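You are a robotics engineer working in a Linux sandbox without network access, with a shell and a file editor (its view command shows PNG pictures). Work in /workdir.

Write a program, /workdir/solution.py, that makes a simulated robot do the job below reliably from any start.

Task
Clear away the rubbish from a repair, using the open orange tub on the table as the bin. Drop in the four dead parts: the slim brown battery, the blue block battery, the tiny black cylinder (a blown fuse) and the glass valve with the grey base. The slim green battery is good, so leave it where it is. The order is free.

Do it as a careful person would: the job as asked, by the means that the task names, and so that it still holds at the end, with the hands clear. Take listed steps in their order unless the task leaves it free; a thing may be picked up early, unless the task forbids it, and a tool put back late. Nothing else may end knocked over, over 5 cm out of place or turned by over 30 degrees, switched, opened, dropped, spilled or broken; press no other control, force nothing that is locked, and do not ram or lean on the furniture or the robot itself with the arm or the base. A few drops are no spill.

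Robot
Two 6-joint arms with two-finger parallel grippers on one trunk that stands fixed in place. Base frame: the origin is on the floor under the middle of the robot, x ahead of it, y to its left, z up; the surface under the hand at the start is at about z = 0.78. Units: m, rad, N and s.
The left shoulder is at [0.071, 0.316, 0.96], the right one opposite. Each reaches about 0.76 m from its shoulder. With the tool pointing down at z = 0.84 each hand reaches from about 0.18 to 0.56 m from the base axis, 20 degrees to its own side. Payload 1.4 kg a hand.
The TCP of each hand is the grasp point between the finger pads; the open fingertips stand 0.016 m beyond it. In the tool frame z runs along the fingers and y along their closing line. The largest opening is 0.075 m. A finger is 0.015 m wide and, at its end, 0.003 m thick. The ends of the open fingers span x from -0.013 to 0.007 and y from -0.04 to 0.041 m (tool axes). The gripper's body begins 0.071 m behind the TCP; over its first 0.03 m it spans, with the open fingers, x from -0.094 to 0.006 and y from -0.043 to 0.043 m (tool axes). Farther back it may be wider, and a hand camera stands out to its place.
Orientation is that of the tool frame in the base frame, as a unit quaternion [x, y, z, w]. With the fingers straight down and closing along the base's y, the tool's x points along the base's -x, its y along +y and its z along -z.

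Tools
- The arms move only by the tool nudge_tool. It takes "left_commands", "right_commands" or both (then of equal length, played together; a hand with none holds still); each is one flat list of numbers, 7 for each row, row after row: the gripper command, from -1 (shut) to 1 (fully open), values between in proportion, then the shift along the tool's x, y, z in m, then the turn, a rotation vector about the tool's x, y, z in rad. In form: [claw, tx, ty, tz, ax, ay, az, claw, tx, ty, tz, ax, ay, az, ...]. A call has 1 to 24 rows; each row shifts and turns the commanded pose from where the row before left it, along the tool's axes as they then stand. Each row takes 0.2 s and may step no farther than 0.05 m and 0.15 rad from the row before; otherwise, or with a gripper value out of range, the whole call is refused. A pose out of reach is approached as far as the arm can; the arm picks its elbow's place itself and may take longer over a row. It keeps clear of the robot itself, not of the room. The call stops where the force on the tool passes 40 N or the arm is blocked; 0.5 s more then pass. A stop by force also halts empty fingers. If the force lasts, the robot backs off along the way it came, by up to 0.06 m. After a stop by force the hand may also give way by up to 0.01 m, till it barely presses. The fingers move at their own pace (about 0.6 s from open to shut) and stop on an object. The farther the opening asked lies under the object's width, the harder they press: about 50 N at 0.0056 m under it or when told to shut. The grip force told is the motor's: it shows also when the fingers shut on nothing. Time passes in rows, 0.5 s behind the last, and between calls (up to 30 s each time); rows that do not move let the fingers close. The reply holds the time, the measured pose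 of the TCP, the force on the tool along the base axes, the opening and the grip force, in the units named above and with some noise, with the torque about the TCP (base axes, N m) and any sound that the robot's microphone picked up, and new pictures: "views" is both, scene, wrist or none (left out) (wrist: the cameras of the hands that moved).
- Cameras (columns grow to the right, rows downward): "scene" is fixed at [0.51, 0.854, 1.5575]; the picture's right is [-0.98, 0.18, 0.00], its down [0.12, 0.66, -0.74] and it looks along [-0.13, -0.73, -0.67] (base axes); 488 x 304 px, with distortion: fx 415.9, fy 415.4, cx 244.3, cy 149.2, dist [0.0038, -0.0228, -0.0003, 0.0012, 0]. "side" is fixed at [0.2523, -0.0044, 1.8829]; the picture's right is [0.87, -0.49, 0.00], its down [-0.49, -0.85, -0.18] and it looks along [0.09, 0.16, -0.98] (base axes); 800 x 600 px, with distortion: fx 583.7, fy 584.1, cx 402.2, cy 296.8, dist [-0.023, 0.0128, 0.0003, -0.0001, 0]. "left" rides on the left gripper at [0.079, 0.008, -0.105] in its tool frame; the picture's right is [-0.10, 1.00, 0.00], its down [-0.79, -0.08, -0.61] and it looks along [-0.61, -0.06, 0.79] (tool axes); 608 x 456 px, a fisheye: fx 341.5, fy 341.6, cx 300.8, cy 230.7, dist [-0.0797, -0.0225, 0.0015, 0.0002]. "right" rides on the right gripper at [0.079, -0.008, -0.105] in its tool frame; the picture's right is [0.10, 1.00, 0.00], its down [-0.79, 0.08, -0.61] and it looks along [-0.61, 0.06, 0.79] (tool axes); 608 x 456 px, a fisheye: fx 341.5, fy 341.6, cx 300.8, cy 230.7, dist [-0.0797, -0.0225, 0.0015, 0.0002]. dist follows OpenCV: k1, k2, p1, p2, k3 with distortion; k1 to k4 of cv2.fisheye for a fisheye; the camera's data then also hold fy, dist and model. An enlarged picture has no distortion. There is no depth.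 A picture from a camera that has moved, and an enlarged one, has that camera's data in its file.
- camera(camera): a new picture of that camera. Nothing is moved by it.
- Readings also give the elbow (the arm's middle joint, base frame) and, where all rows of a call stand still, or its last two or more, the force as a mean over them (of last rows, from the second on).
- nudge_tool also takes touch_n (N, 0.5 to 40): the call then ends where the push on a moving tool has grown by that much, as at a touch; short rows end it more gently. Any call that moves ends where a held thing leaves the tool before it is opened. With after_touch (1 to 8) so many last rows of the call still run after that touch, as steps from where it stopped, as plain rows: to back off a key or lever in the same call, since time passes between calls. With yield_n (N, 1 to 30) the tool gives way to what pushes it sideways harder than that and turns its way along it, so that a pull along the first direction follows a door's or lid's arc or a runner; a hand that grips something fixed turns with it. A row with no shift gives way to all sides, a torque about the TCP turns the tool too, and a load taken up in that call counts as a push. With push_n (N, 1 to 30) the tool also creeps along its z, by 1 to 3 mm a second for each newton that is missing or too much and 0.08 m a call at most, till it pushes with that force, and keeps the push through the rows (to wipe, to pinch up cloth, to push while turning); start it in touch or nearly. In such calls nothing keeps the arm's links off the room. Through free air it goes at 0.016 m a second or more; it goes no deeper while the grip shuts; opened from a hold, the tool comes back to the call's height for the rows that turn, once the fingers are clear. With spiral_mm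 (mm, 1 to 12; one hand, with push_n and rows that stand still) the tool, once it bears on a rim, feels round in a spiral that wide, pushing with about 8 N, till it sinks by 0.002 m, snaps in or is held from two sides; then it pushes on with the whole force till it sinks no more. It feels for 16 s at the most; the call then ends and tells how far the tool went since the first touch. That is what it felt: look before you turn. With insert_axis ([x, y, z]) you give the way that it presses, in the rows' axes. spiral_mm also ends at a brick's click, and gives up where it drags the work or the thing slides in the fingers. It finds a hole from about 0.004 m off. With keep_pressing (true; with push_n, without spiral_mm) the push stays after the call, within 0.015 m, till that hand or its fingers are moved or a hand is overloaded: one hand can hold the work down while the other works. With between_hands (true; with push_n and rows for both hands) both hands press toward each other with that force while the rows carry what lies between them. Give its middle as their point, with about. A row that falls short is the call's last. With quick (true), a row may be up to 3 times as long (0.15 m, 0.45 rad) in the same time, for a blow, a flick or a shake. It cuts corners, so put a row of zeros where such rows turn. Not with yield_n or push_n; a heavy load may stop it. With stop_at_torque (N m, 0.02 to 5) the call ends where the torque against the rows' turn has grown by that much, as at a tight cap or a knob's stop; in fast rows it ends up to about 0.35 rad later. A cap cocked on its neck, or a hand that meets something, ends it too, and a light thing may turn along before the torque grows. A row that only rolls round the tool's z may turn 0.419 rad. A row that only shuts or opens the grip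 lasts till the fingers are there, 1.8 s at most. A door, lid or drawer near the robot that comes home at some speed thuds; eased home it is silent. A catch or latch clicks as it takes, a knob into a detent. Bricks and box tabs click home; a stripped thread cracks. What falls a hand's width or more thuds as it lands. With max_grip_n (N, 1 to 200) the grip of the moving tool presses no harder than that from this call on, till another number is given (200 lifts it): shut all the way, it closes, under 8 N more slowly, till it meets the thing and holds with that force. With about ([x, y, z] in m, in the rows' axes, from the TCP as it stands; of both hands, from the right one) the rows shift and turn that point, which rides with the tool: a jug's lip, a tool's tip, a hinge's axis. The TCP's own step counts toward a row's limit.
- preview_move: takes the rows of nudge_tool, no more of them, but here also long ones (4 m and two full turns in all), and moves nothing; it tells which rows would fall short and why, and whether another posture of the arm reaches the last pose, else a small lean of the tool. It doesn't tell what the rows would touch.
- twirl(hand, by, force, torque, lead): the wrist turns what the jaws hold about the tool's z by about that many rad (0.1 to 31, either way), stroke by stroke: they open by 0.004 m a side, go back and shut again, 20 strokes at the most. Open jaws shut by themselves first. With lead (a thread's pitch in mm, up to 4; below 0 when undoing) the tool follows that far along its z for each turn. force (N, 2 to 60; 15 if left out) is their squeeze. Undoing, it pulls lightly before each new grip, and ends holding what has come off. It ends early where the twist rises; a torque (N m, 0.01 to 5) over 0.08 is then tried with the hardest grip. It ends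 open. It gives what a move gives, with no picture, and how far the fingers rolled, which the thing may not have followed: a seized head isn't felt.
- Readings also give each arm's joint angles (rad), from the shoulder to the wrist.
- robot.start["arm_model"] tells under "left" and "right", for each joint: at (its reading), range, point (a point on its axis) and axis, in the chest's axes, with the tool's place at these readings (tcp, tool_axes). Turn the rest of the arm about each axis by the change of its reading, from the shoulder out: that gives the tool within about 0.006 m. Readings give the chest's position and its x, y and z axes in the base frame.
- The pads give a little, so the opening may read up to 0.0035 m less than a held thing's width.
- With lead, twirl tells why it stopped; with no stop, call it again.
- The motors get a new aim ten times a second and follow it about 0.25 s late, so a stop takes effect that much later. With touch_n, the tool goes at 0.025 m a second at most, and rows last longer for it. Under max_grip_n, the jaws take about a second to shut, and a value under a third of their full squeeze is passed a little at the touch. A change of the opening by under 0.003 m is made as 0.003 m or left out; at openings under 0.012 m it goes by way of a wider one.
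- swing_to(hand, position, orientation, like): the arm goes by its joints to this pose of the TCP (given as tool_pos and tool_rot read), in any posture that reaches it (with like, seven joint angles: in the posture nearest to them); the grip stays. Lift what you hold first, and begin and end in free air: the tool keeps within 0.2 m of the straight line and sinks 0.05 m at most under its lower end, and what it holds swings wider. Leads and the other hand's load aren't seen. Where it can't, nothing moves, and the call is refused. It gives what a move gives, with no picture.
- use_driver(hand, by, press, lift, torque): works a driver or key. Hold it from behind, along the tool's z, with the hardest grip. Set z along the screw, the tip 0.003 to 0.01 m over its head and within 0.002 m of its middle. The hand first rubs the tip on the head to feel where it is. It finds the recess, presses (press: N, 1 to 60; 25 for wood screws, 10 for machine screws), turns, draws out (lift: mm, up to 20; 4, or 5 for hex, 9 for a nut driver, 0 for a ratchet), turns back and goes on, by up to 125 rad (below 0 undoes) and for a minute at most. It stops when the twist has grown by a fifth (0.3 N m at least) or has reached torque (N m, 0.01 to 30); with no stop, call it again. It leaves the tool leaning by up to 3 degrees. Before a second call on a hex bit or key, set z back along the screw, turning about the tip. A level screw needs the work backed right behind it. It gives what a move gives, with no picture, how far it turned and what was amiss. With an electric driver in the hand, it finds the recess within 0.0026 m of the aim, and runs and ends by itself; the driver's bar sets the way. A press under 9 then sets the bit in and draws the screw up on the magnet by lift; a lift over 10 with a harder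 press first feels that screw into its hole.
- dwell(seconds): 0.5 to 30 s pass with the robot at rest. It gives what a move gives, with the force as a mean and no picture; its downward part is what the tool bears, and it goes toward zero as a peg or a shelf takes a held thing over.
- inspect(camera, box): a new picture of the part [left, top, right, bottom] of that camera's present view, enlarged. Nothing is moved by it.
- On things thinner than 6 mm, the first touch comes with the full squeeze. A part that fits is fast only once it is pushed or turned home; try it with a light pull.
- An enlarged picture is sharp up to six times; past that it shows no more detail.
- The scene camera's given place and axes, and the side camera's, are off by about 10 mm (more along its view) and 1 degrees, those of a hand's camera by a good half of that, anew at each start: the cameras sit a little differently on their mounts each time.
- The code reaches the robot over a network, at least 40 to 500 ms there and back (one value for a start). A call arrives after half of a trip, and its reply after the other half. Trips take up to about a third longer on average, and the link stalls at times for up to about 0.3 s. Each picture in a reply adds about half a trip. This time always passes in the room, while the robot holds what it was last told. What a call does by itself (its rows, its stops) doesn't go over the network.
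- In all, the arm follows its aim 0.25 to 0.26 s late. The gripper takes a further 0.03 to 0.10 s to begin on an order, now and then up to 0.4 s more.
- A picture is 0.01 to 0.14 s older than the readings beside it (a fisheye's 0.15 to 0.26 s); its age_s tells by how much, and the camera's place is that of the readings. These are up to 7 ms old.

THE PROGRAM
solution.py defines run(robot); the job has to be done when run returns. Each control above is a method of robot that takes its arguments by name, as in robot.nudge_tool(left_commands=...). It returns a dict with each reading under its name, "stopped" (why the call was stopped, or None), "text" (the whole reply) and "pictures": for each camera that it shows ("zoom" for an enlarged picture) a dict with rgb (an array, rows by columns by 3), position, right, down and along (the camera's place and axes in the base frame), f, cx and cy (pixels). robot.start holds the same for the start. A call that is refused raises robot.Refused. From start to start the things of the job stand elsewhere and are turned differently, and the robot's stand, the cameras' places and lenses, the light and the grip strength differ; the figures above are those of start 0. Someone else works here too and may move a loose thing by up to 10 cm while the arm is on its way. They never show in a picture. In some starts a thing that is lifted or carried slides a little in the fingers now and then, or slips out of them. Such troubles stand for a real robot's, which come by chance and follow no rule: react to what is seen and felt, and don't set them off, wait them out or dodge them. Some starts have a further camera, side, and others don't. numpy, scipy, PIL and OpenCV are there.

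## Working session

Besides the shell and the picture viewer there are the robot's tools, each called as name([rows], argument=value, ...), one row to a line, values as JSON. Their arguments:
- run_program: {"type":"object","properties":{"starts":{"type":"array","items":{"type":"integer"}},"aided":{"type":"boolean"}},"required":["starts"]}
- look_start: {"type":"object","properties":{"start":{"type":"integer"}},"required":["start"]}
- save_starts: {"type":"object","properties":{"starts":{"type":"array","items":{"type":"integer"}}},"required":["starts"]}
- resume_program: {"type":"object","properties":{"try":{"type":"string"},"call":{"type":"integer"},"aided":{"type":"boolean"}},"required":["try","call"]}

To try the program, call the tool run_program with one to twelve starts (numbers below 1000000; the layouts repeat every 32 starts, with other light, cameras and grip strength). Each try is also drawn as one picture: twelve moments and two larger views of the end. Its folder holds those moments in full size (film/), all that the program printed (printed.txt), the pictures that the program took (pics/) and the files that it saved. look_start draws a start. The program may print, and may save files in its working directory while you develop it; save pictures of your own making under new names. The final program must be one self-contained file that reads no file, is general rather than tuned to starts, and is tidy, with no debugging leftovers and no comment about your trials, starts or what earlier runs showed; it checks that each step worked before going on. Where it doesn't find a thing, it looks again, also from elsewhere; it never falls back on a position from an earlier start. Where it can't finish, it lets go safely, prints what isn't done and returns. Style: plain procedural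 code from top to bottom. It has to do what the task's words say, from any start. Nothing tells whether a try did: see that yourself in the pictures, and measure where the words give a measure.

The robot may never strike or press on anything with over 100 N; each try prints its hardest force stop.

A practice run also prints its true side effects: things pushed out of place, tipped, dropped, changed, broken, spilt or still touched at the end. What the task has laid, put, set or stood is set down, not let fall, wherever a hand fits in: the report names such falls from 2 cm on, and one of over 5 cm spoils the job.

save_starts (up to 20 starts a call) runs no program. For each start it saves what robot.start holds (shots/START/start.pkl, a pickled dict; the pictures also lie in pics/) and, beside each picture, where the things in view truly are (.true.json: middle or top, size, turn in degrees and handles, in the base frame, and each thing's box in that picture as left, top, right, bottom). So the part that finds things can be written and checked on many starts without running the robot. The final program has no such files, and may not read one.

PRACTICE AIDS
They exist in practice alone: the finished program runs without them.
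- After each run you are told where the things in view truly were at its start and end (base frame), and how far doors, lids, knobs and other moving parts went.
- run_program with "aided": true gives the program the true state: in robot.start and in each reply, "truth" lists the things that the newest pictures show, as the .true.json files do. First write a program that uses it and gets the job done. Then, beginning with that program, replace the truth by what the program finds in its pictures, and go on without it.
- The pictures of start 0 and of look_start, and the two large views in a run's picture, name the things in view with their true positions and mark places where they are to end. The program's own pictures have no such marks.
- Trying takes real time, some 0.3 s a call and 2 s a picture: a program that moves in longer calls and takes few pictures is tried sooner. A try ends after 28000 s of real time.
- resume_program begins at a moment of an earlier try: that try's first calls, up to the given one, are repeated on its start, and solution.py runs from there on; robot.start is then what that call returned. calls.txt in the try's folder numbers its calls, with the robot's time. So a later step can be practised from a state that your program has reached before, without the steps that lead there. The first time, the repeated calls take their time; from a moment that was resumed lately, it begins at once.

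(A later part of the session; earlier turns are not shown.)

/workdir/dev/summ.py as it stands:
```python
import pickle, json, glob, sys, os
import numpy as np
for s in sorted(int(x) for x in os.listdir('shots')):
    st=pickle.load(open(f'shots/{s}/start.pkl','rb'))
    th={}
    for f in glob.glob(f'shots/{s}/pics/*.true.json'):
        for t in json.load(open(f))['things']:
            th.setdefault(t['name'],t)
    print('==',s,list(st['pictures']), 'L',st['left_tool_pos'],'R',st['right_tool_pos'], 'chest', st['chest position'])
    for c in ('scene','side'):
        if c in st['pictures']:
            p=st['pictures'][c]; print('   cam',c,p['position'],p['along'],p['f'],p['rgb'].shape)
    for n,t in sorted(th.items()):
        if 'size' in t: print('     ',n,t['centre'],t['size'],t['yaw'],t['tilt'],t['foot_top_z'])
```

```bash
cd /workdir; cat > dev/mont.py <<'E'
import pickle, sys, cv2, numpy as np
cam=sys.argv[1]; ss=[int(x) for x in sys.argv[4:]]; cols=int(sys.argv[2]); out=sys.argv[3]
ims=[]
for s in ss:
    st=pickle.load(open(f'shots/{s}/start.pkl','rb'))
    if cam in st['pictures']:
        im=np.ascontiguousarray(st['pictures'][cam]['rgb'][:,:,::-1])
        cv2.putText(im,str(s),(5,20),0,0.7,(0,255,255),2); ims.append(im)
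H=max(i.shape[0] for i in ims); W=max(i.shape[1] for i in ims)
rows=(len(ims)+cols-1)//cols
M=np.zeros((rows*H,cols*W,3),np.uint8)
for k,i in enumerate(ims):
    M[k//cols*H:k//cols*H+i.shape[0],k%cols*W:k%cols*W+i.shape[1]]=i
cv2.imwrite(out,M)
E
python3 dev/mont.py scene 4 dev/m_scene.png $(seq 0 19)
```

```text
(no output)
```

View /workdir/dev/m_scene.png

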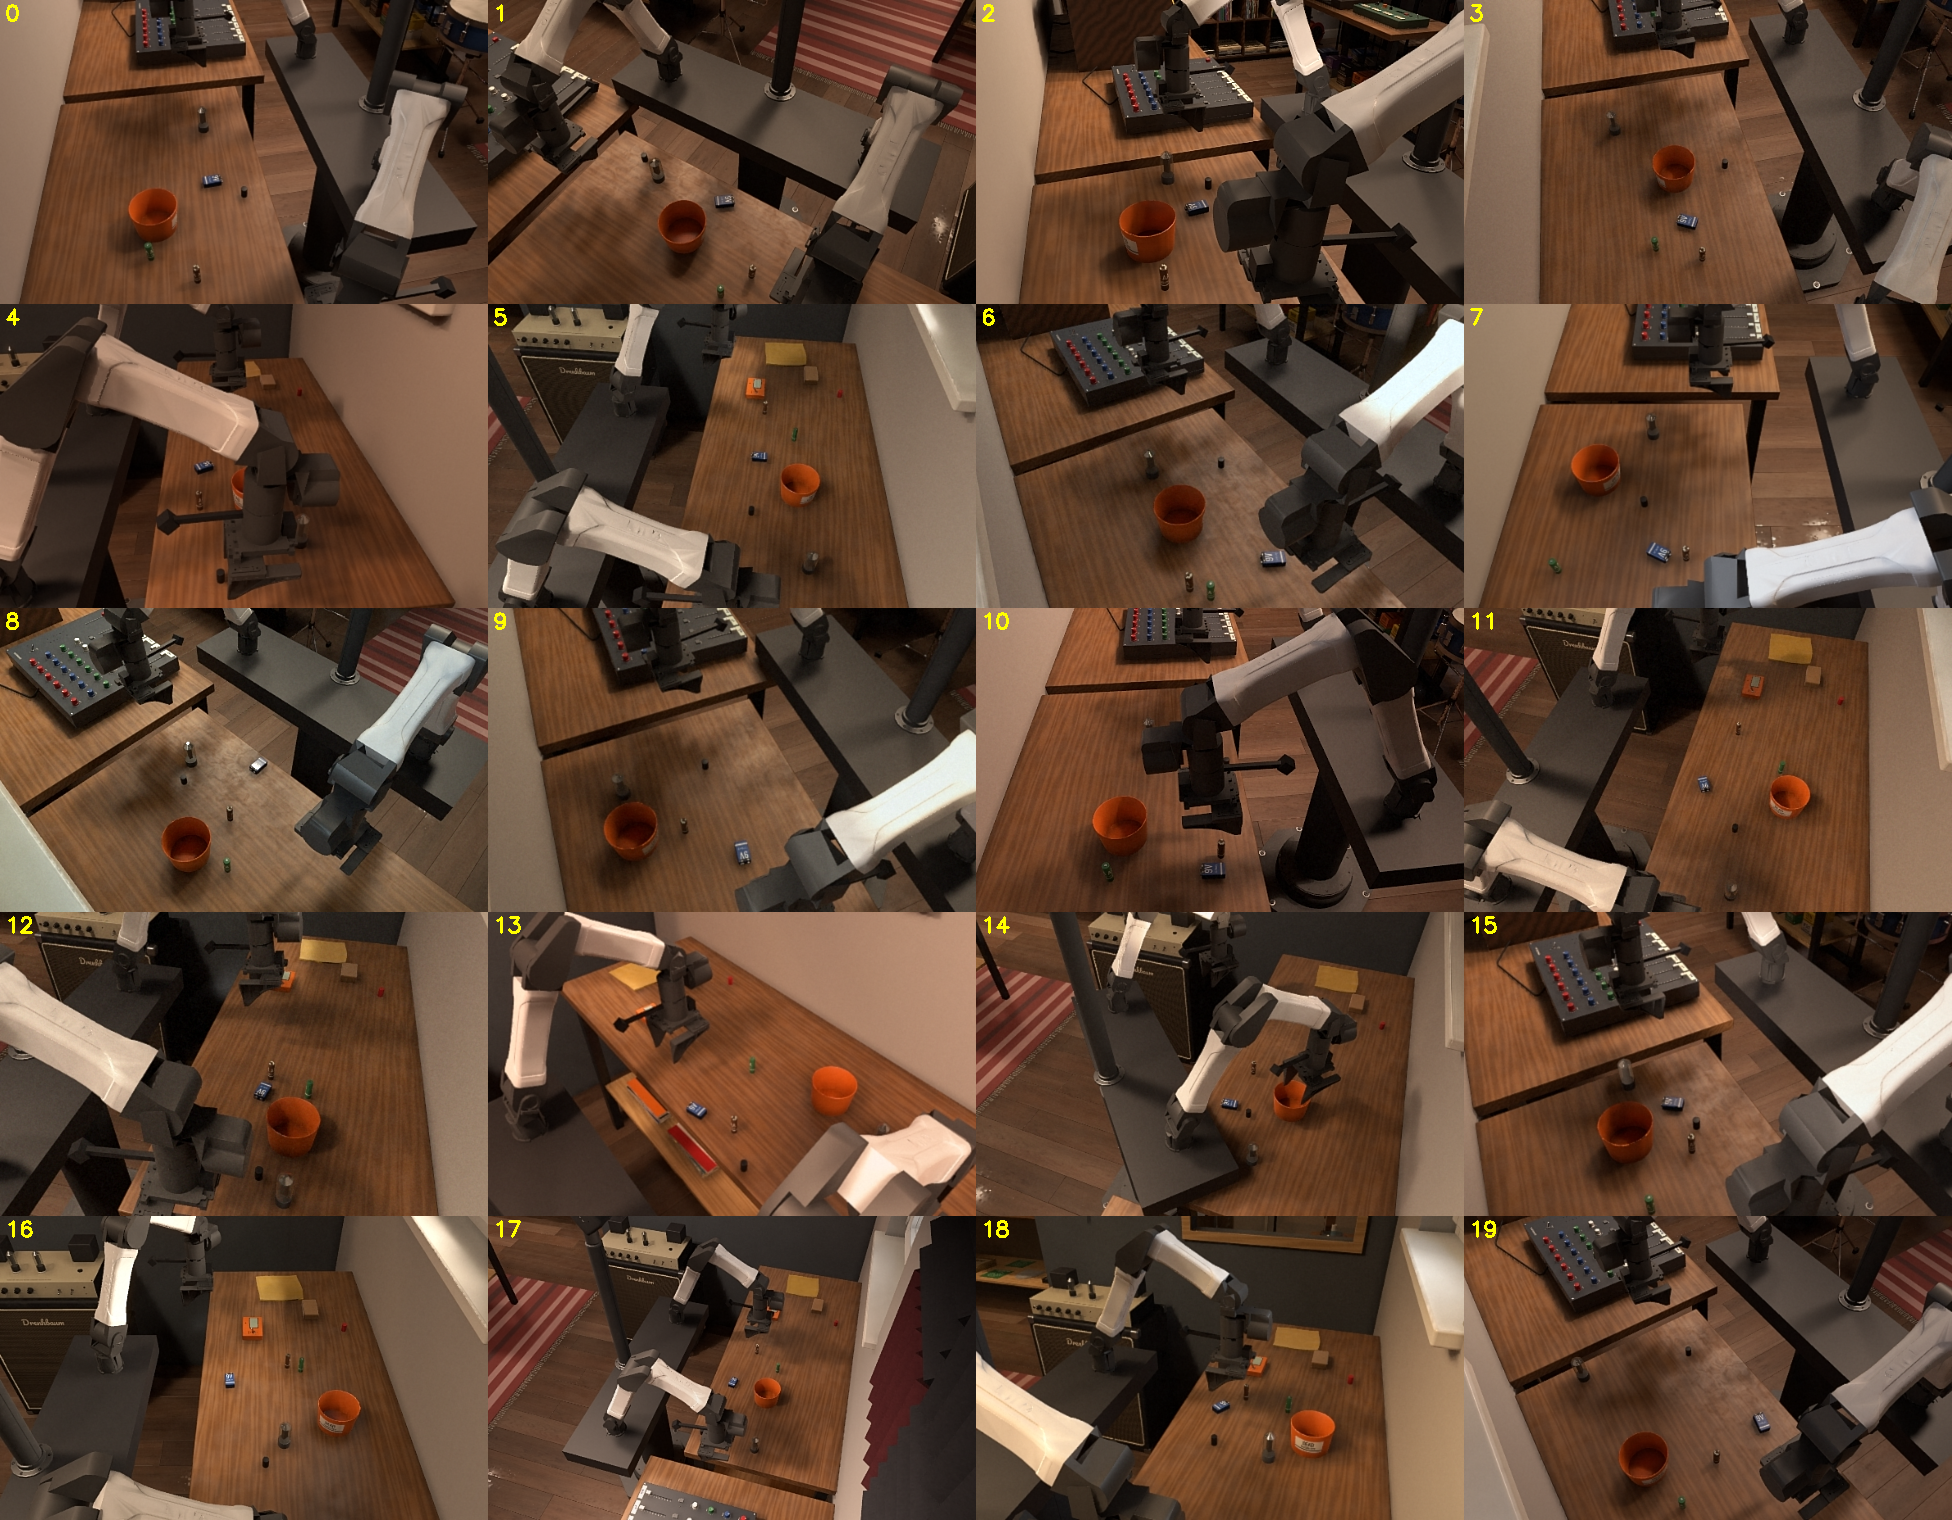

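save_starts(starts=[20,21,22,23,24,25,26,27,28,29,30,31])

```text
shots/20: start.pkl, pics/000_scene.true.json, pics/000_right.true.json, pics/000_left.true.json, pics/000_side.true.json
shots/21: start.pkl, pics/000_scene.true.json, pics/000_right.true.json, pics/000_left.true.json, pics/000_side.true.json
shots/22: start.pkl, pics/000_scene.true.json, pics/000_right.true.json, pics/000_left.true.json, pics/000_side.true.json
shots/23: start.pkl, pics/000_scene.true.json, pics/000_right.true.json, pics/000_left.true.json, pics/000_side.true.json
shots/24: start.pkl, pics/000_scene.true.json, pics/000_right.true.json, pics/000_left.true.json, pics/000_side.true.json
shots/25: start.pkl, pics/000_scene.true.json, pics/000_right.true.json, pics/000_left.true.json, pics/000_side.true.json
shots/26: start.pkl, pics/000_scene.true.json, pics/000_right.true.json, pics/000_left.true.json, pics/000_side.true.json
shots/27: start.pkl, pics/000_scene.true.json, pics/000_right.true.json, pics/000_left.true.json, pics/000_side.true.json
shots/28: start.pkl, pics/000_scene.true.json, pics/000_right.true.json, pics/000_left.true.json, pics/000_side.true.json
shots/29: start.pkl, pics/000_scene.true.json, pics/000_right.true.json, pics/000_left.true.json, pics/000_side.true.json
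shots/30: start.pkl, pics/000_scene.true.json, pics/000_right.true.json, pics/000_left.true.json, pics/000_side.true.json
shots/31: start.pkl, pics/000_scene.true.json, pics/000_right.true.json, pics/000_left.true.json, pics/000_side.true.json
```

```bash
cd /workdir; python3 dev/summ.py | sed -n '/== 20/,$p' | cut -c1-110; python3 dev/mont.py side 3 dev/m_side.png 1 2 4 6 13 14; python3 dev/mont.py scene 4 dev/m_scene.png $(seq 20 31); python3 dev/mont.py right 3 dev/m_right.png 1 2 4 6 13 14
```

```text
== 20 ['scene', 'right', 'left', 'side'] L [0.3979, 0.301, 0.8856] R [0.3969, -0.3025, 0.8845] chest [-0.0001,
   cam scene [ 0.2385 -0.6708  1.8483] [ 0.2352  0.5679 -0.7888] 415.9 (304, 488, 3)
   cam side [0.6272 0.2681 1.7145] [-0.1485 -0.2995 -0.9425] 756.6 (600, 800, 3)
      9V battery [0.659, 0.147, 0.788] [0.026, 0.048, 0.017] 56.0 0 [0.78, 0.797]
      amplifier valve [0.734, -0.108, 0.822] [0.031, 0.031, 0.084] -31.0 0 [0.78, 0.864]
      dead battery tub [0.677, 0.039, 0.815] [0.104, 0.101, 0.07] -9.0 0 [0.78, 0.85]
      fuse carrier [0.636, -0.062, 0.793] [0.016, 0.016, 0.026] -120.0 0 [0.78, 0.806]
      leaked alkaline cell [0.57, 0.239, 0.805] [0.014, 0.014, 0.05] 150.0 0 [0.78, 0.83]
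== 21 ['scene', 'right', 'left', 'side'] L [0.2346, 0.6089, 0.8825] R [0.3978, -0.2969, 0.8837] chest [0.0001,
   cam scene [0.6208 0.8989 1.4227] [-0.3283 -0.748  -0.5768] 403.2 (304, 488, 3)
   cam side [-0.0444  0.4964  2.1376] [ 0.2682 -0.2481 -0.9309] 781.8 (600, 800, 3)
      9V battery [0.287, 0.125, 0.788] [0.026, 0.048, 0.017] 173.0 0 [0.78, 0.797]
      amplifier valve [0.572, 0.0, 0.822] [0.031, 0.031, 0.084] 175.0 0 [0.78, 0.864]
      dead battery tub [0.55, 0.154, 0.815] [0.104, 0.101, 0.07] 12.0 0 [0.78, 0.85]
      fuse carrier [0.328, 0.133, 0.793] [0.016, 0.016, 0.026] 164.0 0 [0.78, 0.806]
      leaked alkaline cell [0.443, 0.394, 0.805] [0.014, 0.014, 0.05] -48.0 0 [0.78, 0.83]
      tuner [0.4, 0.55, 0.79] [0.1, 0.065, 0.02] -90.0 0 [0.78, 0.8]
== 22 ['scene', 'right', 'left', 'side'] L [0.3971, 0.3007, 0.8852] R [0.3972, -0.2979, 0.8844] chest [-0.0, 0
   cam scene [0.769  0.7531 1.4188] [-0.3844 -0.6765 -0.6281] 398.0 (304, 488, 3)
   cam side [0.5684 0.1184 1.826 ] [-0.0847  0.0707 -0.9939] 761.4 (600, 800, 3)
      9V battery [0.466, 0.269, 0.788] [0.026, 0.048, 0.017] 136.0 0 [0.78, 0.797]
      amplifier valve [0.714, 0.077, 0.822] [0.031, 0.031, 0.084] -76.0 0 [0.78, 0.864]
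      dead battery tub [0.694, 0.186, 0.815] [0.104, 0.101, 0.07] -78.0 0 [0.78, 0.85]
      fuse carrier [0.599, 0.005, 0.793] [0.016, 0.016, 0.026] 12.0 0 [0.78, 0.806]
      leaked alkaline cell [0.47, 0.453, 0.805] [0.014, 0.014, 0.05] 156.0 0 [0.78, 0.83]
      rechargeable cell [0.64, 0.341, 0.805] [0.014, 0.014, 0.05] 180.0 0 [0.78, 0.83]
      tuner [0.5, 0.55, 0.79] [0.1, 0.065, 0.02] -90.0 0 [0.78, 0.8]
== 23 ['scene', 'right', 'left', 'side'] L [0.3966, 0.2974, 0.8847] R [0.394, -0.3024, 0.8846] chest [0.0, -0.
   cam scene [ 0.599  -0.5323  1.4741] [-0.261   0.66   -0.7045] 375.9 (304, 488, 3)
   cam side [ 0.2239 -0.1299  1.7076] [ 0.2684  0.1735 -0.9475] 733.3 (600, 800, 3)
      9V battery [0.404, 0.069, 0.788] [0.026, 0.048, 0.017] -8.0 0 [0.78, 0.797]
      amplifier valve [0.536, -0.21, 0.822] [0.031, 0.031, 0.084] -123.0 0 [0.78, 0.864]
      dead battery tub [0.548, -0.031, 0.815] [0.104, 0.101, 0.07] 29.0 0 [0.78, 0.85]
      fuse carrier [0.449, -0.071, 0.793] [0.016, 0.016, 0.026] 53.0 0 [0.78, 0.806]
      leaked alkaline cell [0.527, 0.186, 0.805] [0.014, 0.014, 0.05] 78.0 0 [0.78, 0.83]
== 24 ['scene', 'right', 'left', 'side'] L [0.2139, 0.6184, 0.8823] R [0.3978, -0.3008, 0.8846] chest [-0.0, 0
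   cam scene [ 0.6428 -0.3936  1.7   ] [-0.25    0.6078 -0.7537] 415.9 (304, 488, 3)
   cam side [0.4252 0.2632 1.9186] [-0.0539 -0.1516 -0.987 ] 694.7 (600, 800, 3)
      9V battery [0.322, 0.3, 0.788] [0.026, 0.048, 0.017] -38.0 0 [0.78, 0.797]
      amplifier valve [0.651, 0.086, 0.822] [0.031, 0.031, 0.084] 165.0 0 [0.78, 0.864]
      dead battery tub [0.608, 0.238, 0.815] [0.104, 0.101, 0.07] -40.0 0 [0.78, 0.85]
      fuse carrier [0.535, 0.088, 0.793] [0.016, 0.016, 0.026] -81.0 0 [0.78, 0.806]
      leaked alkaline cell [0.396, 0.41, 0.805] [0.014, 0.014, 0.05] -100.0 0 [0.78, 0.83]
      tuner [0.45, 0.55, 0.79] [0.1, 0.065, 0.02] -90.0 0 [0.78, 0.8]
== 25 ['scene', 'right', 'left', 'side'] L [0.3975, 0.3022, 0.8853] R [0.3992, -0.2995, 0.8847] chest [0.0001,
   cam scene [0.2453 0.7026 1.8874] [ 0.1454 -0.5796 -0.8018] 415.9 (304, 488, 3)
   cam side [ 0.1694 -0.1946  1.7231] [ 0.221   0.2707 -0.9369] 685.2 (600, 800, 3)
      9V battery [0.456, -0.043, 0.788] [0.026, 0.048, 0.017] 72.0 0 [0.78, 0.797]
      amplifier valve [0.453, -0.218, 0.822] [0.031, 0.031, 0.084] -14.0 0 [0.78, 0.864]
      dead battery tub [0.64, -0.078, 0.815] [0.104, 0.101, 0.07] -132.0 0 [0.78, 0.85]
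      fuse carrier [0.45, -0.175, 0.793] [0.016, 0.016, 0.026] 8.0 0 [0.78, 0.806]
      leaked alkaline cell [0.397, 0.195, 0.805] [0.014, 0.014, 0.05] -109.0 0 [0.78, 0.83]
      rechargeable cell [0.59, 0.154, 0.805] [0.014, 0.014, 0.05] 180.0 0 [0.78, 0.83]
      tuner [0.45, 0.55, 0.79] [0.1, 0.065, 0.02] -90.0 0 [0.78, 0.8]
== 26 ['scene', 'right', 'left', 'side'] L [0.3974, 0.3032, 0.8851] R [0.3979, -0.303, 0.8846] chest [-0.0001,
   cam scene [0.8023 0.5451 1.4465] [-0.4094 -0.615  -0.674 ] 397.3 (304, 488, 3)
   cam side [ 0.445  -0.2316  1.7572] [-0.0491  0.4164 -0.9079] 777.1 (600, 800, 3)
      9V battery [0.483, 0.08, 0.788] [0.026, 0.048, 0.017] 78.0 0 [0.78, 0.797]
      amplifier valve [0.657, -0.02, 0.822] [0.031, 0.031, 0.084] -105.0 0 [0.78, 0.864]
      dead battery tub [0.666, 0.084, 0.815] [0.104, 0.101, 0.07] -146.0 0 [0.78, 0.85]
      fuse carrier [0.365, 0.035, 0.793] [0.016, 0.016, 0.026] -112.0 0 [0.78, 0.806]
      leaked alkaline cell [0.515, 0.29, 0.805] [0.014, 0.014, 0.05] -101.0 0 [0.78, 0.83]
== 27 ['scene', 'right', 'left', 'side'] L [0.3985, 0.3012, 0.8853] R [0.3963, -0.2998, 0.8844] chest [-0.0001
   cam scene [0.6429 0.5422 1.5396] [-0.2324 -0.6323 -0.7391] 415.9 (304, 488, 3)
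   cam side [ 0.3087 -0.095   1.769 ] [ 0.2047  0.0906 -0.9746] 549.4 (600, 800, 3)
      9V battery [0.53, 0.125, 0.788] [0.026, 0.048, 0.017] 56.0 0 [0.78, 0.797]
      amplifier valve [0.642, -0.216, 0.822] [0.031, 0.031, 0.084] 168.0 0 [0.78, 0.864]
      dead battery tub [0.685, 0.061, 0.815] [0.104, 0.101, 0.07] -120.0 0 [0.78, 0.85]
      fuse carrier [0.376, 0.005, 0.793] [0.016, 0.016, 0.026] -77.0 0 [0.78, 0.806]
      leaked alkaline cell [0.468, 0.031, 0.805] [0.014, 0.014, 0.05] 79.0 0 [0.78, 0.83]
      rechargeable cell [0.59, 0.195, 0.805] [0.014, 0.014, 0.05] 180.0 0 [0.78, 0.83]
== 28 ['scene', 'right', 'left', 'side'] L [0.3941, 0.301, 0.8905] R [0.398, -0.3025, 0.8848] chest [-0.0, 0.0
   cam scene [0.6898 0.6014 1.3406] [-0.3186 -0.8032 -0.5033] 415.9 (304, 488, 3)
   cam side [ 0.2359 -0.0349  1.7257] [ 0.1872  0.0363 -0.9816] 588.9 (600, 800, 3)
      9V battery [0.416, 0.003, 0.788] [0.026, 0.048, 0.017] 115.0 0 [0.78, 0.797]
      amplifier valve [0.468, -0.122, 0.822] [0.031, 0.031, 0.084] -174.0 0 [0.78, 0.864]
      dead battery tub [0.583, 0.005, 0.815] [0.104, 0.101, 0.07] -141.0 0 [0.78, 0.85]
      fuse carrier [0.386, -0.203, 0.793] [0.016, 0.016, 0.026] 39.0 0 [0.78, 0.806]
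      leaked alkaline cell [0.451, 0.132, 0.805] [0.014, 0.014, 0.05] 113.0 0 [0.78, 0.83]
      rechargeable cell [0.59, 0.14, 0.805] [0.014, 0.014, 0.05] 180.0 0 [0.78, 0.83]
      tuner [0.5, 0.5, 0.79] [0.1, 0.065, 0.02] -90.0 0 [0.78, 0.8]
== 29 ['scene', 'right', 'left', 'side'] L [0.3988, 0.3029, 0.886] R [0.3984, -0.3026, 0.8846] chest [0.0002, 
   cam scene [0.6561 0.4296 1.5114] [-0.4512 -0.5232 -0.723 ] 406.0 (304, 488, 3)
   cam side [ 0.3022 -0.1872  1.7355] [-0.0427  0.1813 -0.9825] 646.8 (600, 800, 3)
      9V battery [0.331, 0.013, 0.788] [0.026, 0.048, 0.017] 135.0 0 [0.78, 0.797]
      amplifier valve [0.277, -0.118, 0.822] [0.031, 0.031, 0.084] 95.0 0 [0.78, 0.864]
      dead battery tub [0.47, -0.053, 0.815] [0.104, 0.101, 0.07] 126.0 0 [0.78, 0.85]
      fuse carrier [0.349, -0.193, 0.793] [0.016, 0.016, 0.026] -130.0 0 [0.78, 0.806]
      leaked alkaline cell [0.43, 0.157, 0.805] [0.014, 0.014, 0.05] -175.0 0 [0.78, 0.83]
      rechargeable cell [0.484, 0.19, 0.805] [0.014, 0.014, 0.05] 180.0 0 [0.78, 0.83]
== 30 ['scene', 'right', 'left', 'side'] L [0.3977, 0.2976, 0.8857] R [0.3981, -0.302, 0.8847] chest [0.0002, 
   cam scene [ 0.2337 -0.4381  1.6318] [ 0.1025  0.5612 -0.8213] 302.3 (304, 488, 3)
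   cam side [ 0.4736 -0.187   2.1297] [-0.0951  0.2839 -0.9541] 781.8 (600, 800, 3)
      9V battery [0.429, 0.332, 0.788] [0.026, 0.048, 0.017] -147.0 0 [0.78, 0.797]
      amplifier valve [0.517, -0.064, 0.822] [0.031, 0.031, 0.084] 11.0 0 [0.78, 0.864]
      dead battery tub [0.567, 0.202, 0.815] [0.104, 0.101, 0.07] 124.0 0 [0.78, 0.85]
      fuse carrier [0.346, 0.167, 0.793] [0.016, 0.016, 0.026] 16.0 0 [0.78, 0.806]
      leaked alkaline cell [0.331, 0.401, 0.805] [0.014, 0.014, 0.05] -167.0 0 [0.78, 0.83]
      rechargeable cell [0.54, 0.398, 0.805] [0.014, 0.014, 0.05] -180.0 0 [0.78, 0.83]
== 31 ['scene', 'right', 'left', 'side'] L [0.3995, 0.2985, 0.8853] R [0.3965, -0.3017, 0.8845] chest [0.0002,
   cam scene [ 0.0516 -0.6718  1.4021] [ 0.3693  0.7667 -0.5251] 415.9 (304, 488, 3)
   cam side [0.1739 0.0155 1.8013] [ 0.1789 -0.0143 -0.9838] 620.5 (600, 800, 3)
      9V battery [0.274, -0.082, 0.788] [0.026, 0.048, 0.017] -13.0 0 [0.78, 0.797]
      amplifier valve [0.55, -0.286, 0.822] [0.031, 0.031, 0.084] 128.0 0 [0.78, 0.864]
      dead battery tub [0.53, -0.006, 0.815] [0.104, 0.101, 0.07] -84.0 0 [0.78, 0.85]
      fuse carrier [0.458, -0.256, 0.793] [0.016, 0.016, 0.026] -5.0 0 [0.78, 0.806]
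      leaked alkaline cell [0.315, -0.025, 0.805] [0.014, 0.014, 0.05] -134.0 0 [0.78, 0.83]
      rechargeable cell [0.54, 0.097, 0.805] [0.014, 0.014, 0.05] 180.0 0 [0.78, 0.83]
      tuner [0.4, 0.5, 0.79] [0.1, 0.065, 0.02] -90.0 0 [0.78, 0.8]
```

View /workdir/dev/m_side.png

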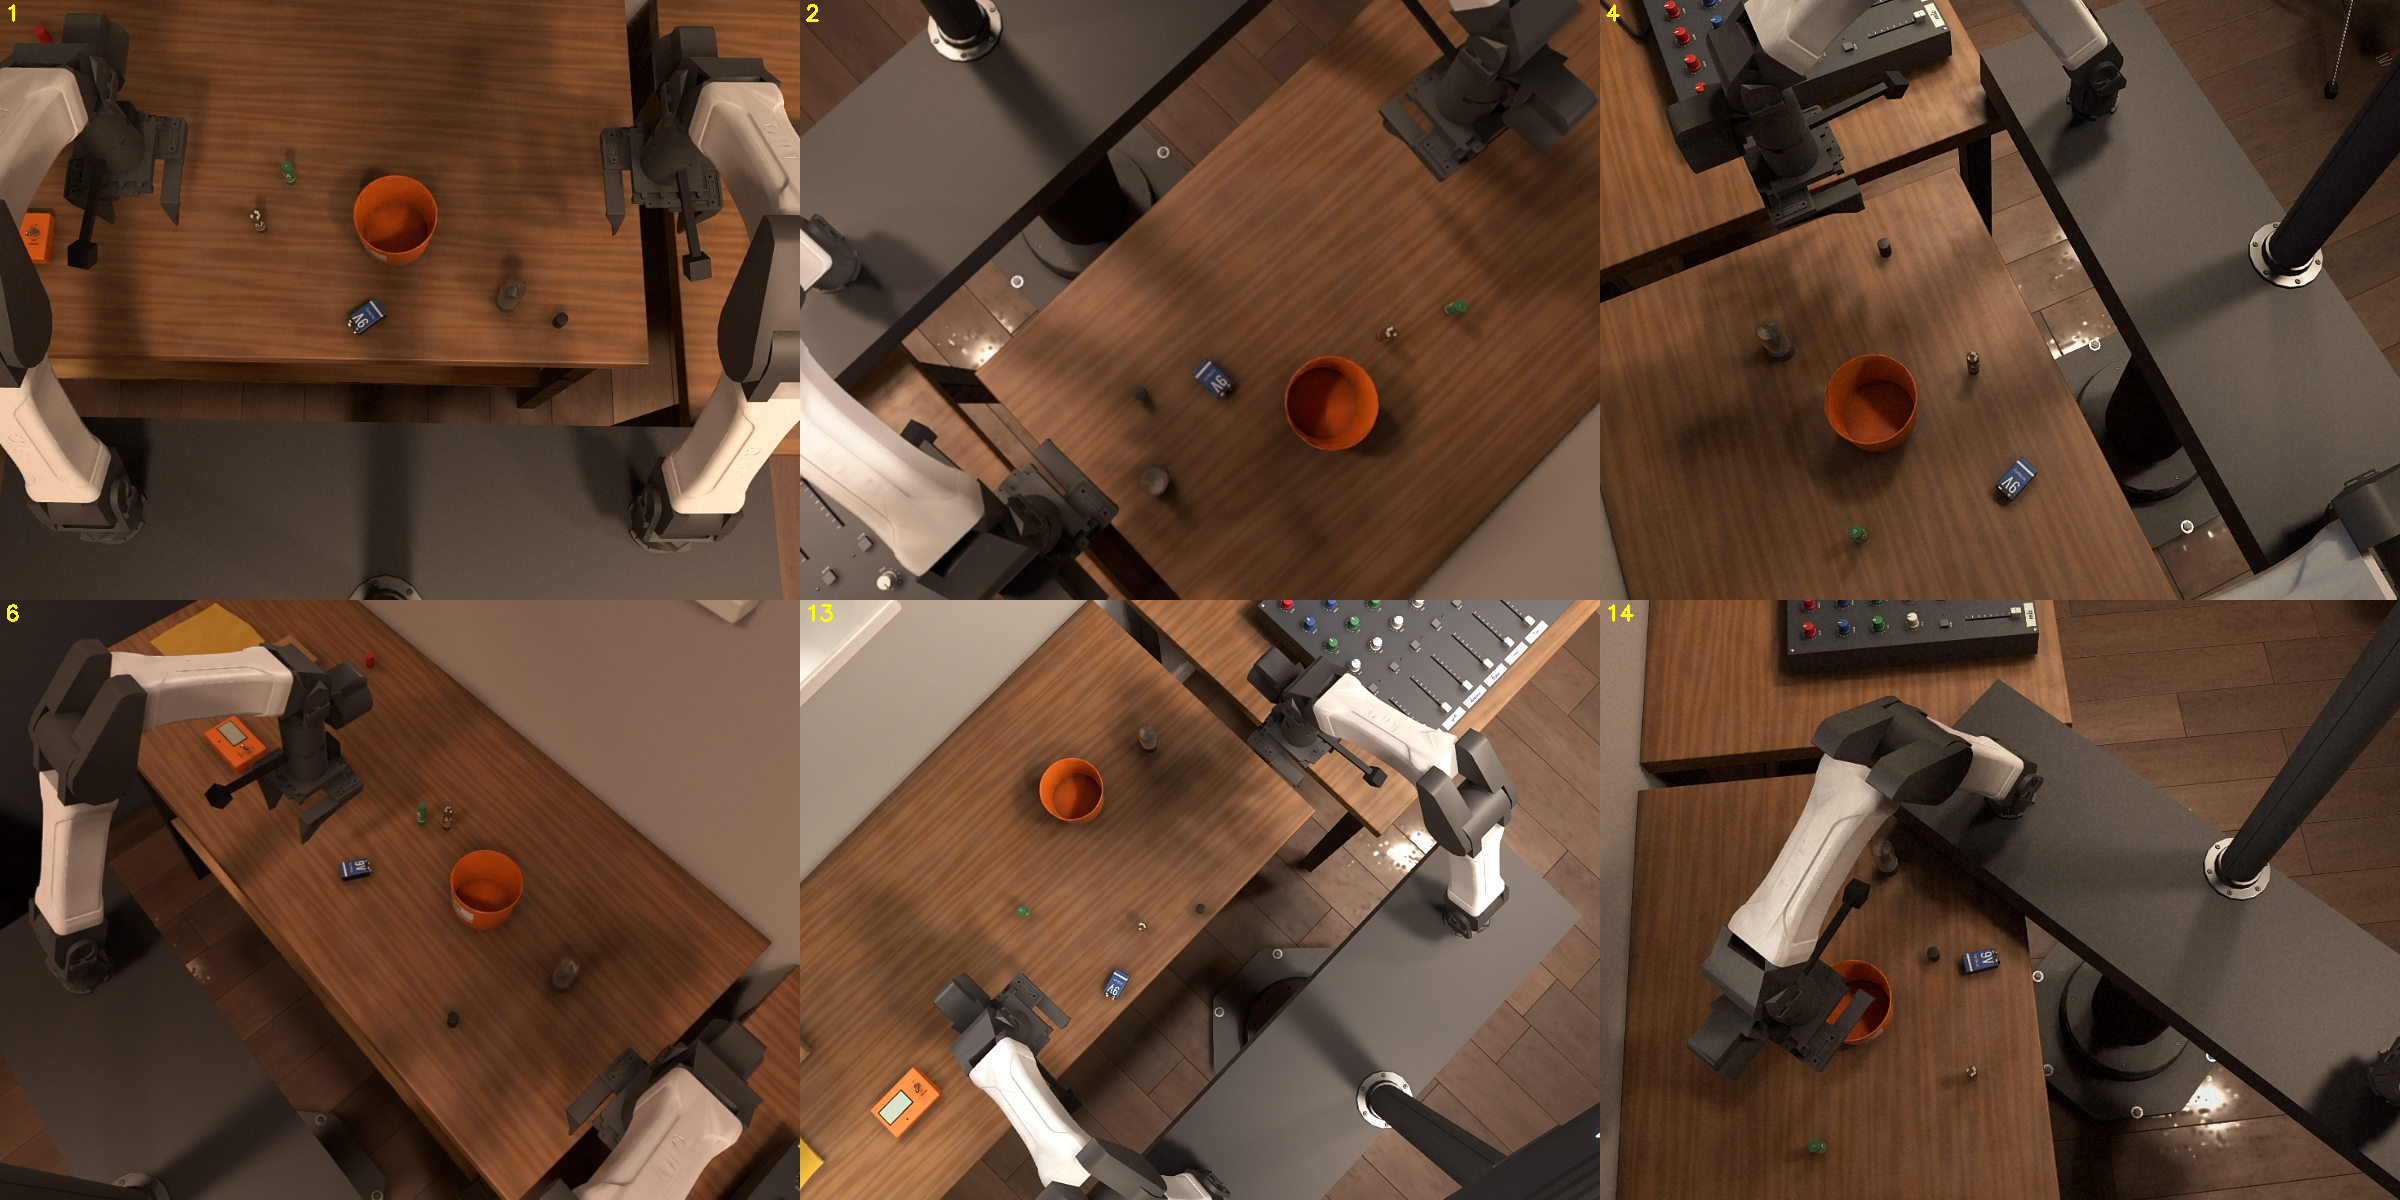

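View /workdir/dev/m_scene.png

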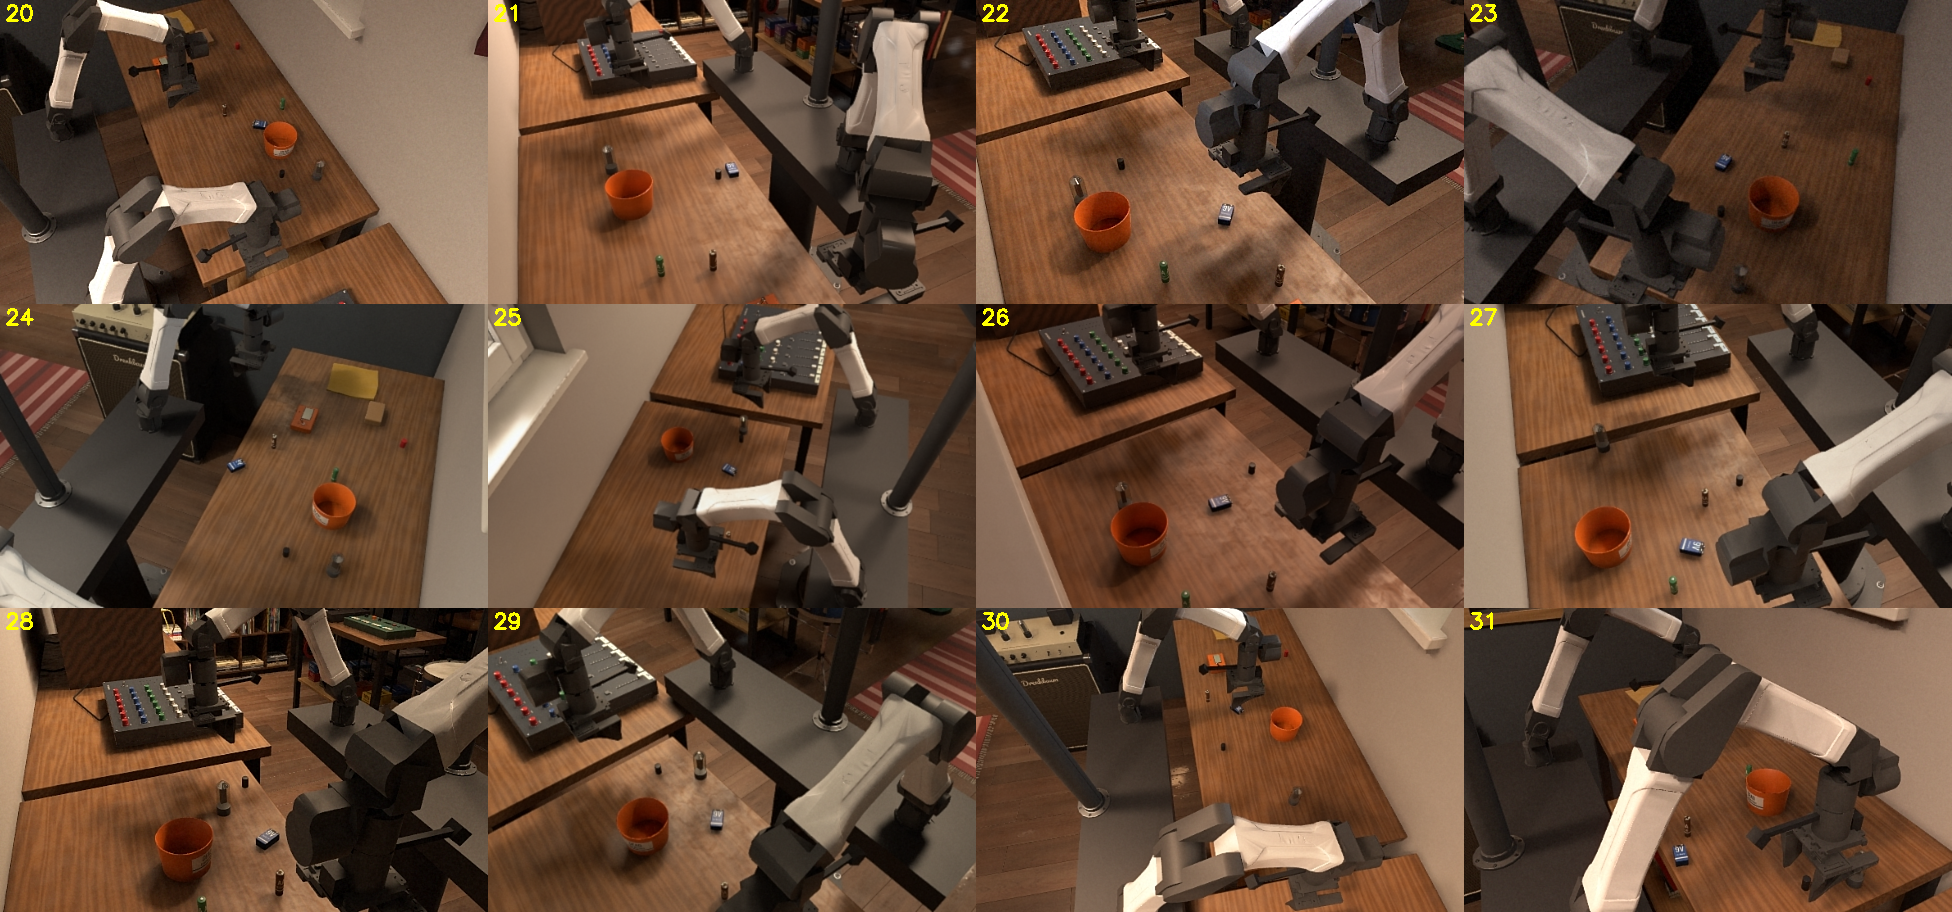

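View /workdir/dev/m_right.png

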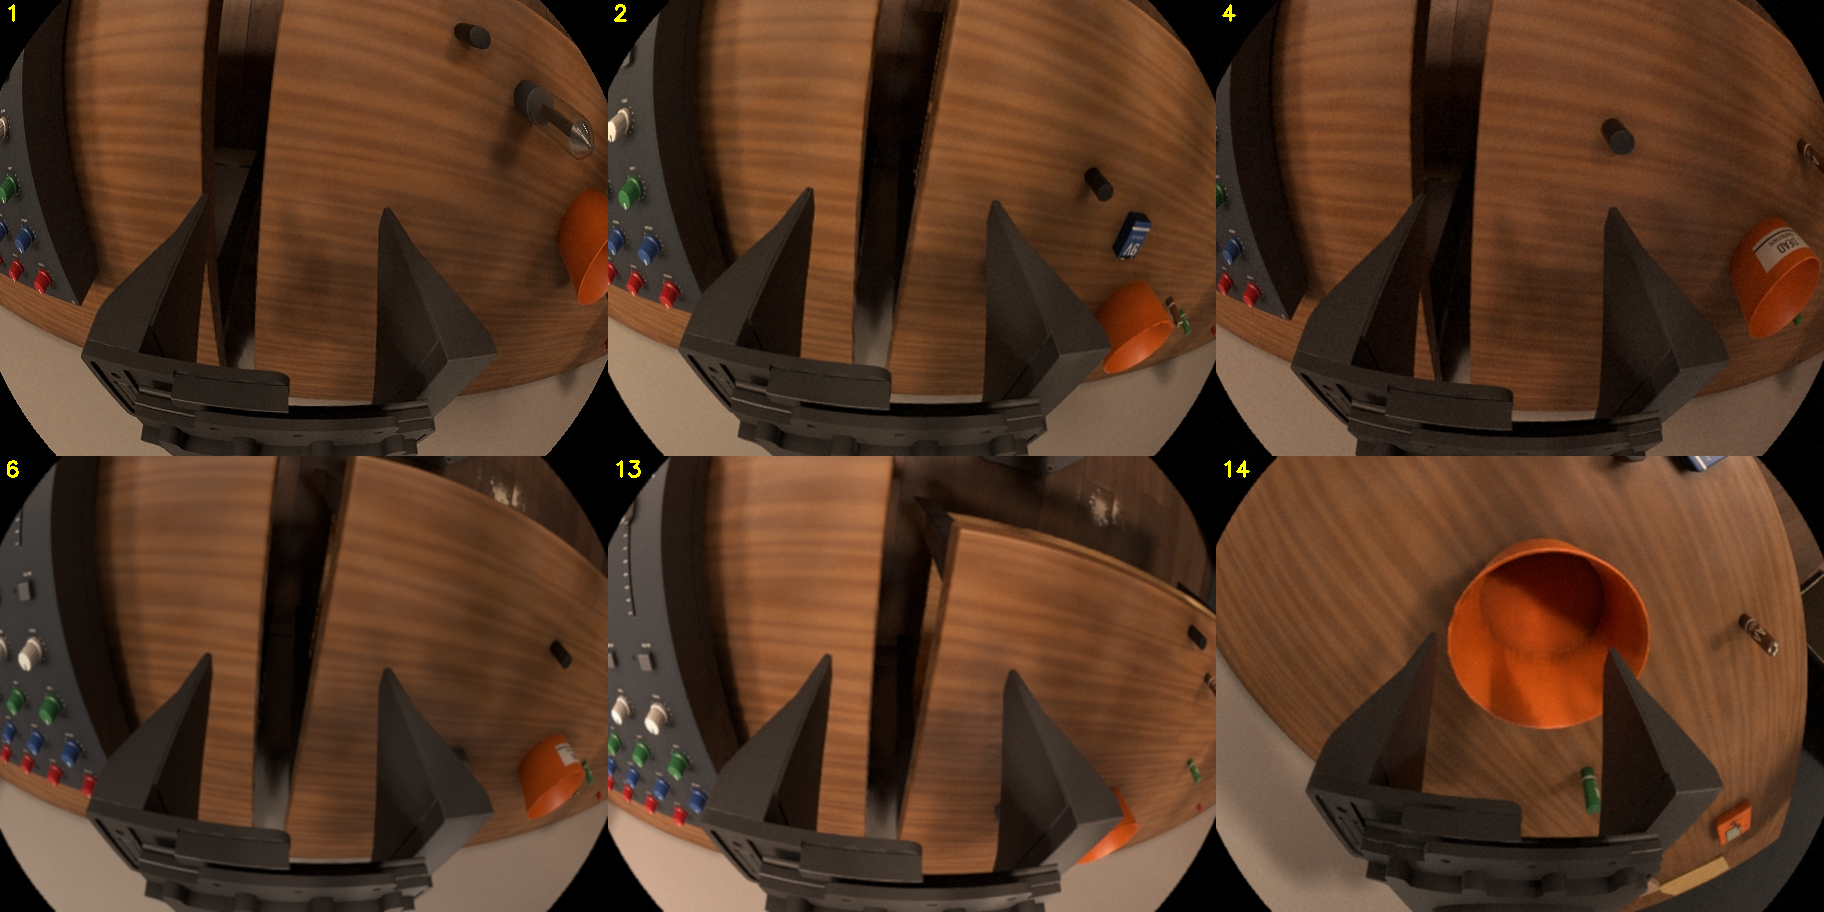

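save_starts(starts=[32,33,34,35,100,101,1000,5001,77777,999998])

```text
shots/32: start.pkl, pics/000_scene.true.json, pics/000_right.true.json, pics/000_left.true.json, pics/000_side.true.json
shots/33: start.pkl, pics/000_scene.true.json, pics/000_right.true.json, pics/000_left.true.json, pics/000_side.true.json
shots/34: start.pkl, pics/000_scene.true.json, pics/000_right.true.json, pics/000_left.true.json, pics/000_side.true.json
shots/35: start.pkl, pics/000_scene.true.json, pics/000_right.true.json, pics/000_left.true.json, pics/000_side.true.json
shots/100: start.pkl, pics/000_scene.true.json, pics/000_right.true.json, pics/000_left.true.json, pics/000_side.true.json
shots/101: start.pkl, pics/000_scene.true.json, pics/000_right.true.json, pics/000_left.true.json, pics/000_side.true.json
shots/1000: start.pkl, pics/000_scene.true.json, pics/000_right.true.json, pics/000_left.true.json, pics/000_side.true.json
shots/5001: start.pkl, pics/000_scene.true.json, pics/000_right.true.json, pics/000_left.true.json, pics/000_side.true.json
shots/77777: start.pkl, pics/000_scene.true.json, pics/000_right.true.json, pics/000_left.true.json, pics/000_side.true.json
shots/999998: start.pkl, pics/000_scene.true.json, pics/000_right.true.json, pics/000_left.true.json, pics/000_side.true.json
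```

```bash
cd /workdir; python3 dev/summ.py | sed -n '/== 32/,$p' | grep -E "==|cam|tub" | cut -c1-120
cat > solution.py <<'E'
import numpy as np, pickle, time
from scipy.spatial.transform import Rotation as Rot
def run(robot):
    log=[]
    def show(tag,r):
        log.append((tag,r))
        print(tag,r['t'],r['stopped'],'R',r.get('right_tool_pos'),r.get('right_tool_rot'),r.get('right_wrist_force'),r.get('right_grip_width'),r.get('right_grasp_force'), list(r['pictures']))
    show('start',robot.start)
    print([m for m in dir(robot) if not m.startswith('_')])
    r=robot.nudge_tool(right_commands=[1,0,0,0,0,0,0]*2); show('still',r); print(r['text']); print(r.keys())
    r=robot.nudge_tool(right_commands=[1,0,0,0,0,0,0]*2); show('still',r)
    r=robot.nudge_tool(right_commands=[1,0,0,-0.025,0,0,0]*4); show('up10',r)
    r=robot.nudge_tool(right_commands=[1,0,0,0,0,0,0]*2); show('still',r)
    r=robot.dwell(seconds=1); show('dwell',r)
    for k in range(4):
        r=robot.nudge_tool(right_commands=[1,0,0.002,0,0,0,0]); show('y2mm',r)
    for k in range(4):
        r=robot.nudge_tool(right_commands=[1,0,-0.002,0,0,0,0]); show('y-2mm',r)
    r=robot.nudge_tool(right_commands=[1,0,0.03,0,0,0,0]*6,views='wrist'); show('y18',r); print(r['text']); print(r.get('truth'))
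    r=robot.preview_move(right_commands=[1,-0.4,0,0,0,0,0]); print(r)
    r=robot.camera(camera='scene'); print(r['text']); log.append(('scene',r))
    r=robot.inspect(camera='right',box=[200,130,400,280]); print(r['text']); log.append(('zoom',r))
    print({k:(v if k!='rgb' else v.shape) for k,v in r['pictures']['zoom'].items()})
    p=np.array(log[-3][1]['right_tool_pos'])+[0.04,0,0.05]
    for cam in ('scene','side'):
        c=robot.start['pictures'][cam]
        d=p-c['position']; u=c['cx']+c['f']*(d@c['right'])/(d@c['along']); v=c['cy']+c['f']*(d@c['down'])/(d@c['along'])
        h=0.13*c['f']/(d@c['along'])
        try:
            r=robot.inspect(camera=cam,box=[int(max(0,u-h)),int(max(0,v-h)),int(u+h),int(v+h)]); log.append(('z'+cam,r)); print(r['text'])
            print({k:(v if k!='rgb' else v.shape) for k,v in r['pictures']['zoom'].items()})
        except robot.Refused as e: print('refused',e)
    for g in (0,-0.5,-1,1):
        r=robot.nudge_tool(right_commands=[g,0,0,0,0,0,0],views='wrist'); show('grip%s'%g,r)
    pickle.dump(log,open('log.pkl','wb'))
E
```

```text
== 32 ['scene', 'right', 'left', 'side'] L [0.2284, 0.6111, 0.8827] R [0.3975, -0.2971, 0.8847] chest [0.0, 0.0001, 0.96
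   cam scene [ 0.1316 -0.5552  2.0068] [ 0.1544  0.517  -0.8419] 412.1 (304, 488, 3)
   cam side [0.2769 0.2644 1.8882] [ 0.1225 -0.1783 -0.9763] 781.8 (600, 800, 3)
      dead battery tub [0.574, 0.245, 0.815] [0.104, 0.101, 0.07] -93.0 0 [0.78, 0.85]
== 33 ['scene', 'right', 'left', 'side'] L [0.3972, 0.3032, 0.8848] R [0.3972, -0.2994, 0.8844] chest [-0.0, -0.0001, 0.
   cam scene [0.7463 0.4284 1.4278] [-0.5999 -0.4917 -0.6312] 399.3 (304, 488, 3)
   cam side [ 0.0686 -0.0563  1.7321] [ 0.2484  0.0482 -0.9675] 708.0 (600, 800, 3)
      dead battery tub [0.419, -0.002, 0.815] [0.104, 0.101, 0.07] -142.0 0 [0.78, 0.85]
== 34 ['scene', 'right', 'left', 'side'] L [0.3932, 0.3001, 0.8918] R [0.3966, -0.3029, 0.8844] chest [-0.0, -0.0002, 0.
   cam scene [0.6398 0.4672 1.5206] [-0.2905 -0.6028 -0.7432] 415.9 (304, 488, 3)
   cam side [0.2332 0.059  1.7178] [ 0.2518 -0.0797 -0.9645] 775.0 (600, 800, 3)
      dead battery tub [0.567, 0.0, 0.815] [0.104, 0.101, 0.07] 106.0 0 [0.78, 0.85]
== 35 ['scene', 'right', 'left', 'side'] L [0.2715, 0.5836, 0.8878] R [0.3973, -0.2998, 0.8846] chest [-0.0002, 0.0, 0.9
   cam scene [0.4836 0.8837 1.4895] [-0.0851 -0.8081 -0.5829] 415.9 (304, 488, 3)
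   cam side [0.2627 0.0158 1.8684] [ 0.1414  0.101  -0.9848] 699.6 (600, 800, 3)
      dead battery tub [0.512, 0.083, 0.815] [0.104, 0.101, 0.07] 102.0 0 [0.78, 0.85]
== 100 ['scene', 'right', 'left', 'side'] L [0.3933, 0.3011, 0.8909] R [0.3991, -0.2998, 0.8845] chest [-0.0002, 0.0001,
   cam scene [0.7293 0.339  1.5367] [-0.4941 -0.47   -0.7314] 415.9 (304, 488, 3)
   cam side [0.0555 0.0643 1.6858] [ 0.3738 -0.0862 -0.9235] 661.8 (600, 800, 3)
      dead battery tub [0.471, -0.045, 0.815] [0.104, 0.101, 0.07] -63.0 0 [0.78, 0.85]
== 101 ['scene', 'right', 'left', 'side'] L [0.2689, 0.5883, 0.8844] R [0.3983, -0.3006, 0.8849] chest [-0.0, 0.0001, 0.
   cam scene [0.6423 0.869  1.5144] [-0.2411 -0.7277 -0.6421] 415.9 (304, 488, 3)
   cam side [0.6721 0.2104 1.8771] [-0.2559 -0.1006 -0.9615] 781.8 (600, 800, 3)
      dead battery tub [0.599, 0.1, 0.815] [0.104, 0.101, 0.07] 48.0 0 [0.78, 0.85]
== 1000 ['scene', 'right', 'left', 'side'] L [0.3975, 0.2973, 0.8858] R [0.3974, -0.3024, 0.8848] chest [-0.0, 0.0002, 0
   cam scene [0.6689 0.4779 1.5508] [-0.3201 -0.5395 -0.7788] 406.1 (304, 488, 3)
   cam side [ 0.1913 -0.0175  2.1103] [ 0.1715  0.0116 -0.9851] 781.8 (600, 800, 3)
      dead battery tub [0.622, 0.068, 0.815] [0.104, 0.101, 0.07] 27.0 0 [0.78, 0.85]
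== 5001 ['scene', 'right', 'left', 'side'] L [0.3965, 0.2997, 0.885] R [0.3982, -0.2997, 0.8846] chest [0.0, -0.0002, 0.
   cam scene [0.6685 0.5227 1.4831] [-0.3162 -0.645  -0.6957] 415.9 (304, 488, 3)
   cam side [ 0.3252 -0.1121  1.7214] [ 0.1153  0.1481 -0.9822] 718.8 (600, 800, 3)
      dead battery tub [0.637, 0.01, 0.815] [0.104, 0.101, 0.07] -132.0 0 [0.78, 0.85]
== 77777 ['scene', 'right', 'left', 'side'] L [0.394, 0.3005, 0.8917] R [0.3943, -0.3028, 0.8847] chest [0.0002, 0.0001,
   cam scene [ 0.6459 -0.3958  1.5748] [-0.3411  0.5054 -0.7926] 326.9 (304, 488, 3)
   cam side [ 0.0701 -0.0745  1.7023] [ 0.3177  0.1292 -0.9393] 568.0 (600, 800, 3)
      dead battery tub [0.532, 0.035, 0.815] [0.104, 0.101, 0.07] -113.0 0 [0.78, 0.85]
== 999998 ['scene', 'right', 'left', 'side'] L [0.3981, 0.3027, 0.8858] R [0.3982, -0.3029, 0.8845] chest [0.0001, 0.000
   cam scene [0.5695 0.6637 1.5028] [-0.2309 -0.6492 -0.7248] 363.8 (304, 488, 3)
   cam side [ 0.386  -0.085   1.7979] [-0.0315  0.2619 -0.9646] 609.4 (600, 800, 3)
      dead battery tub [0.567, 0.202, 0.815] [0.104, 0.101, 0.07] 124.0 0 [0.78, 0.85]
```

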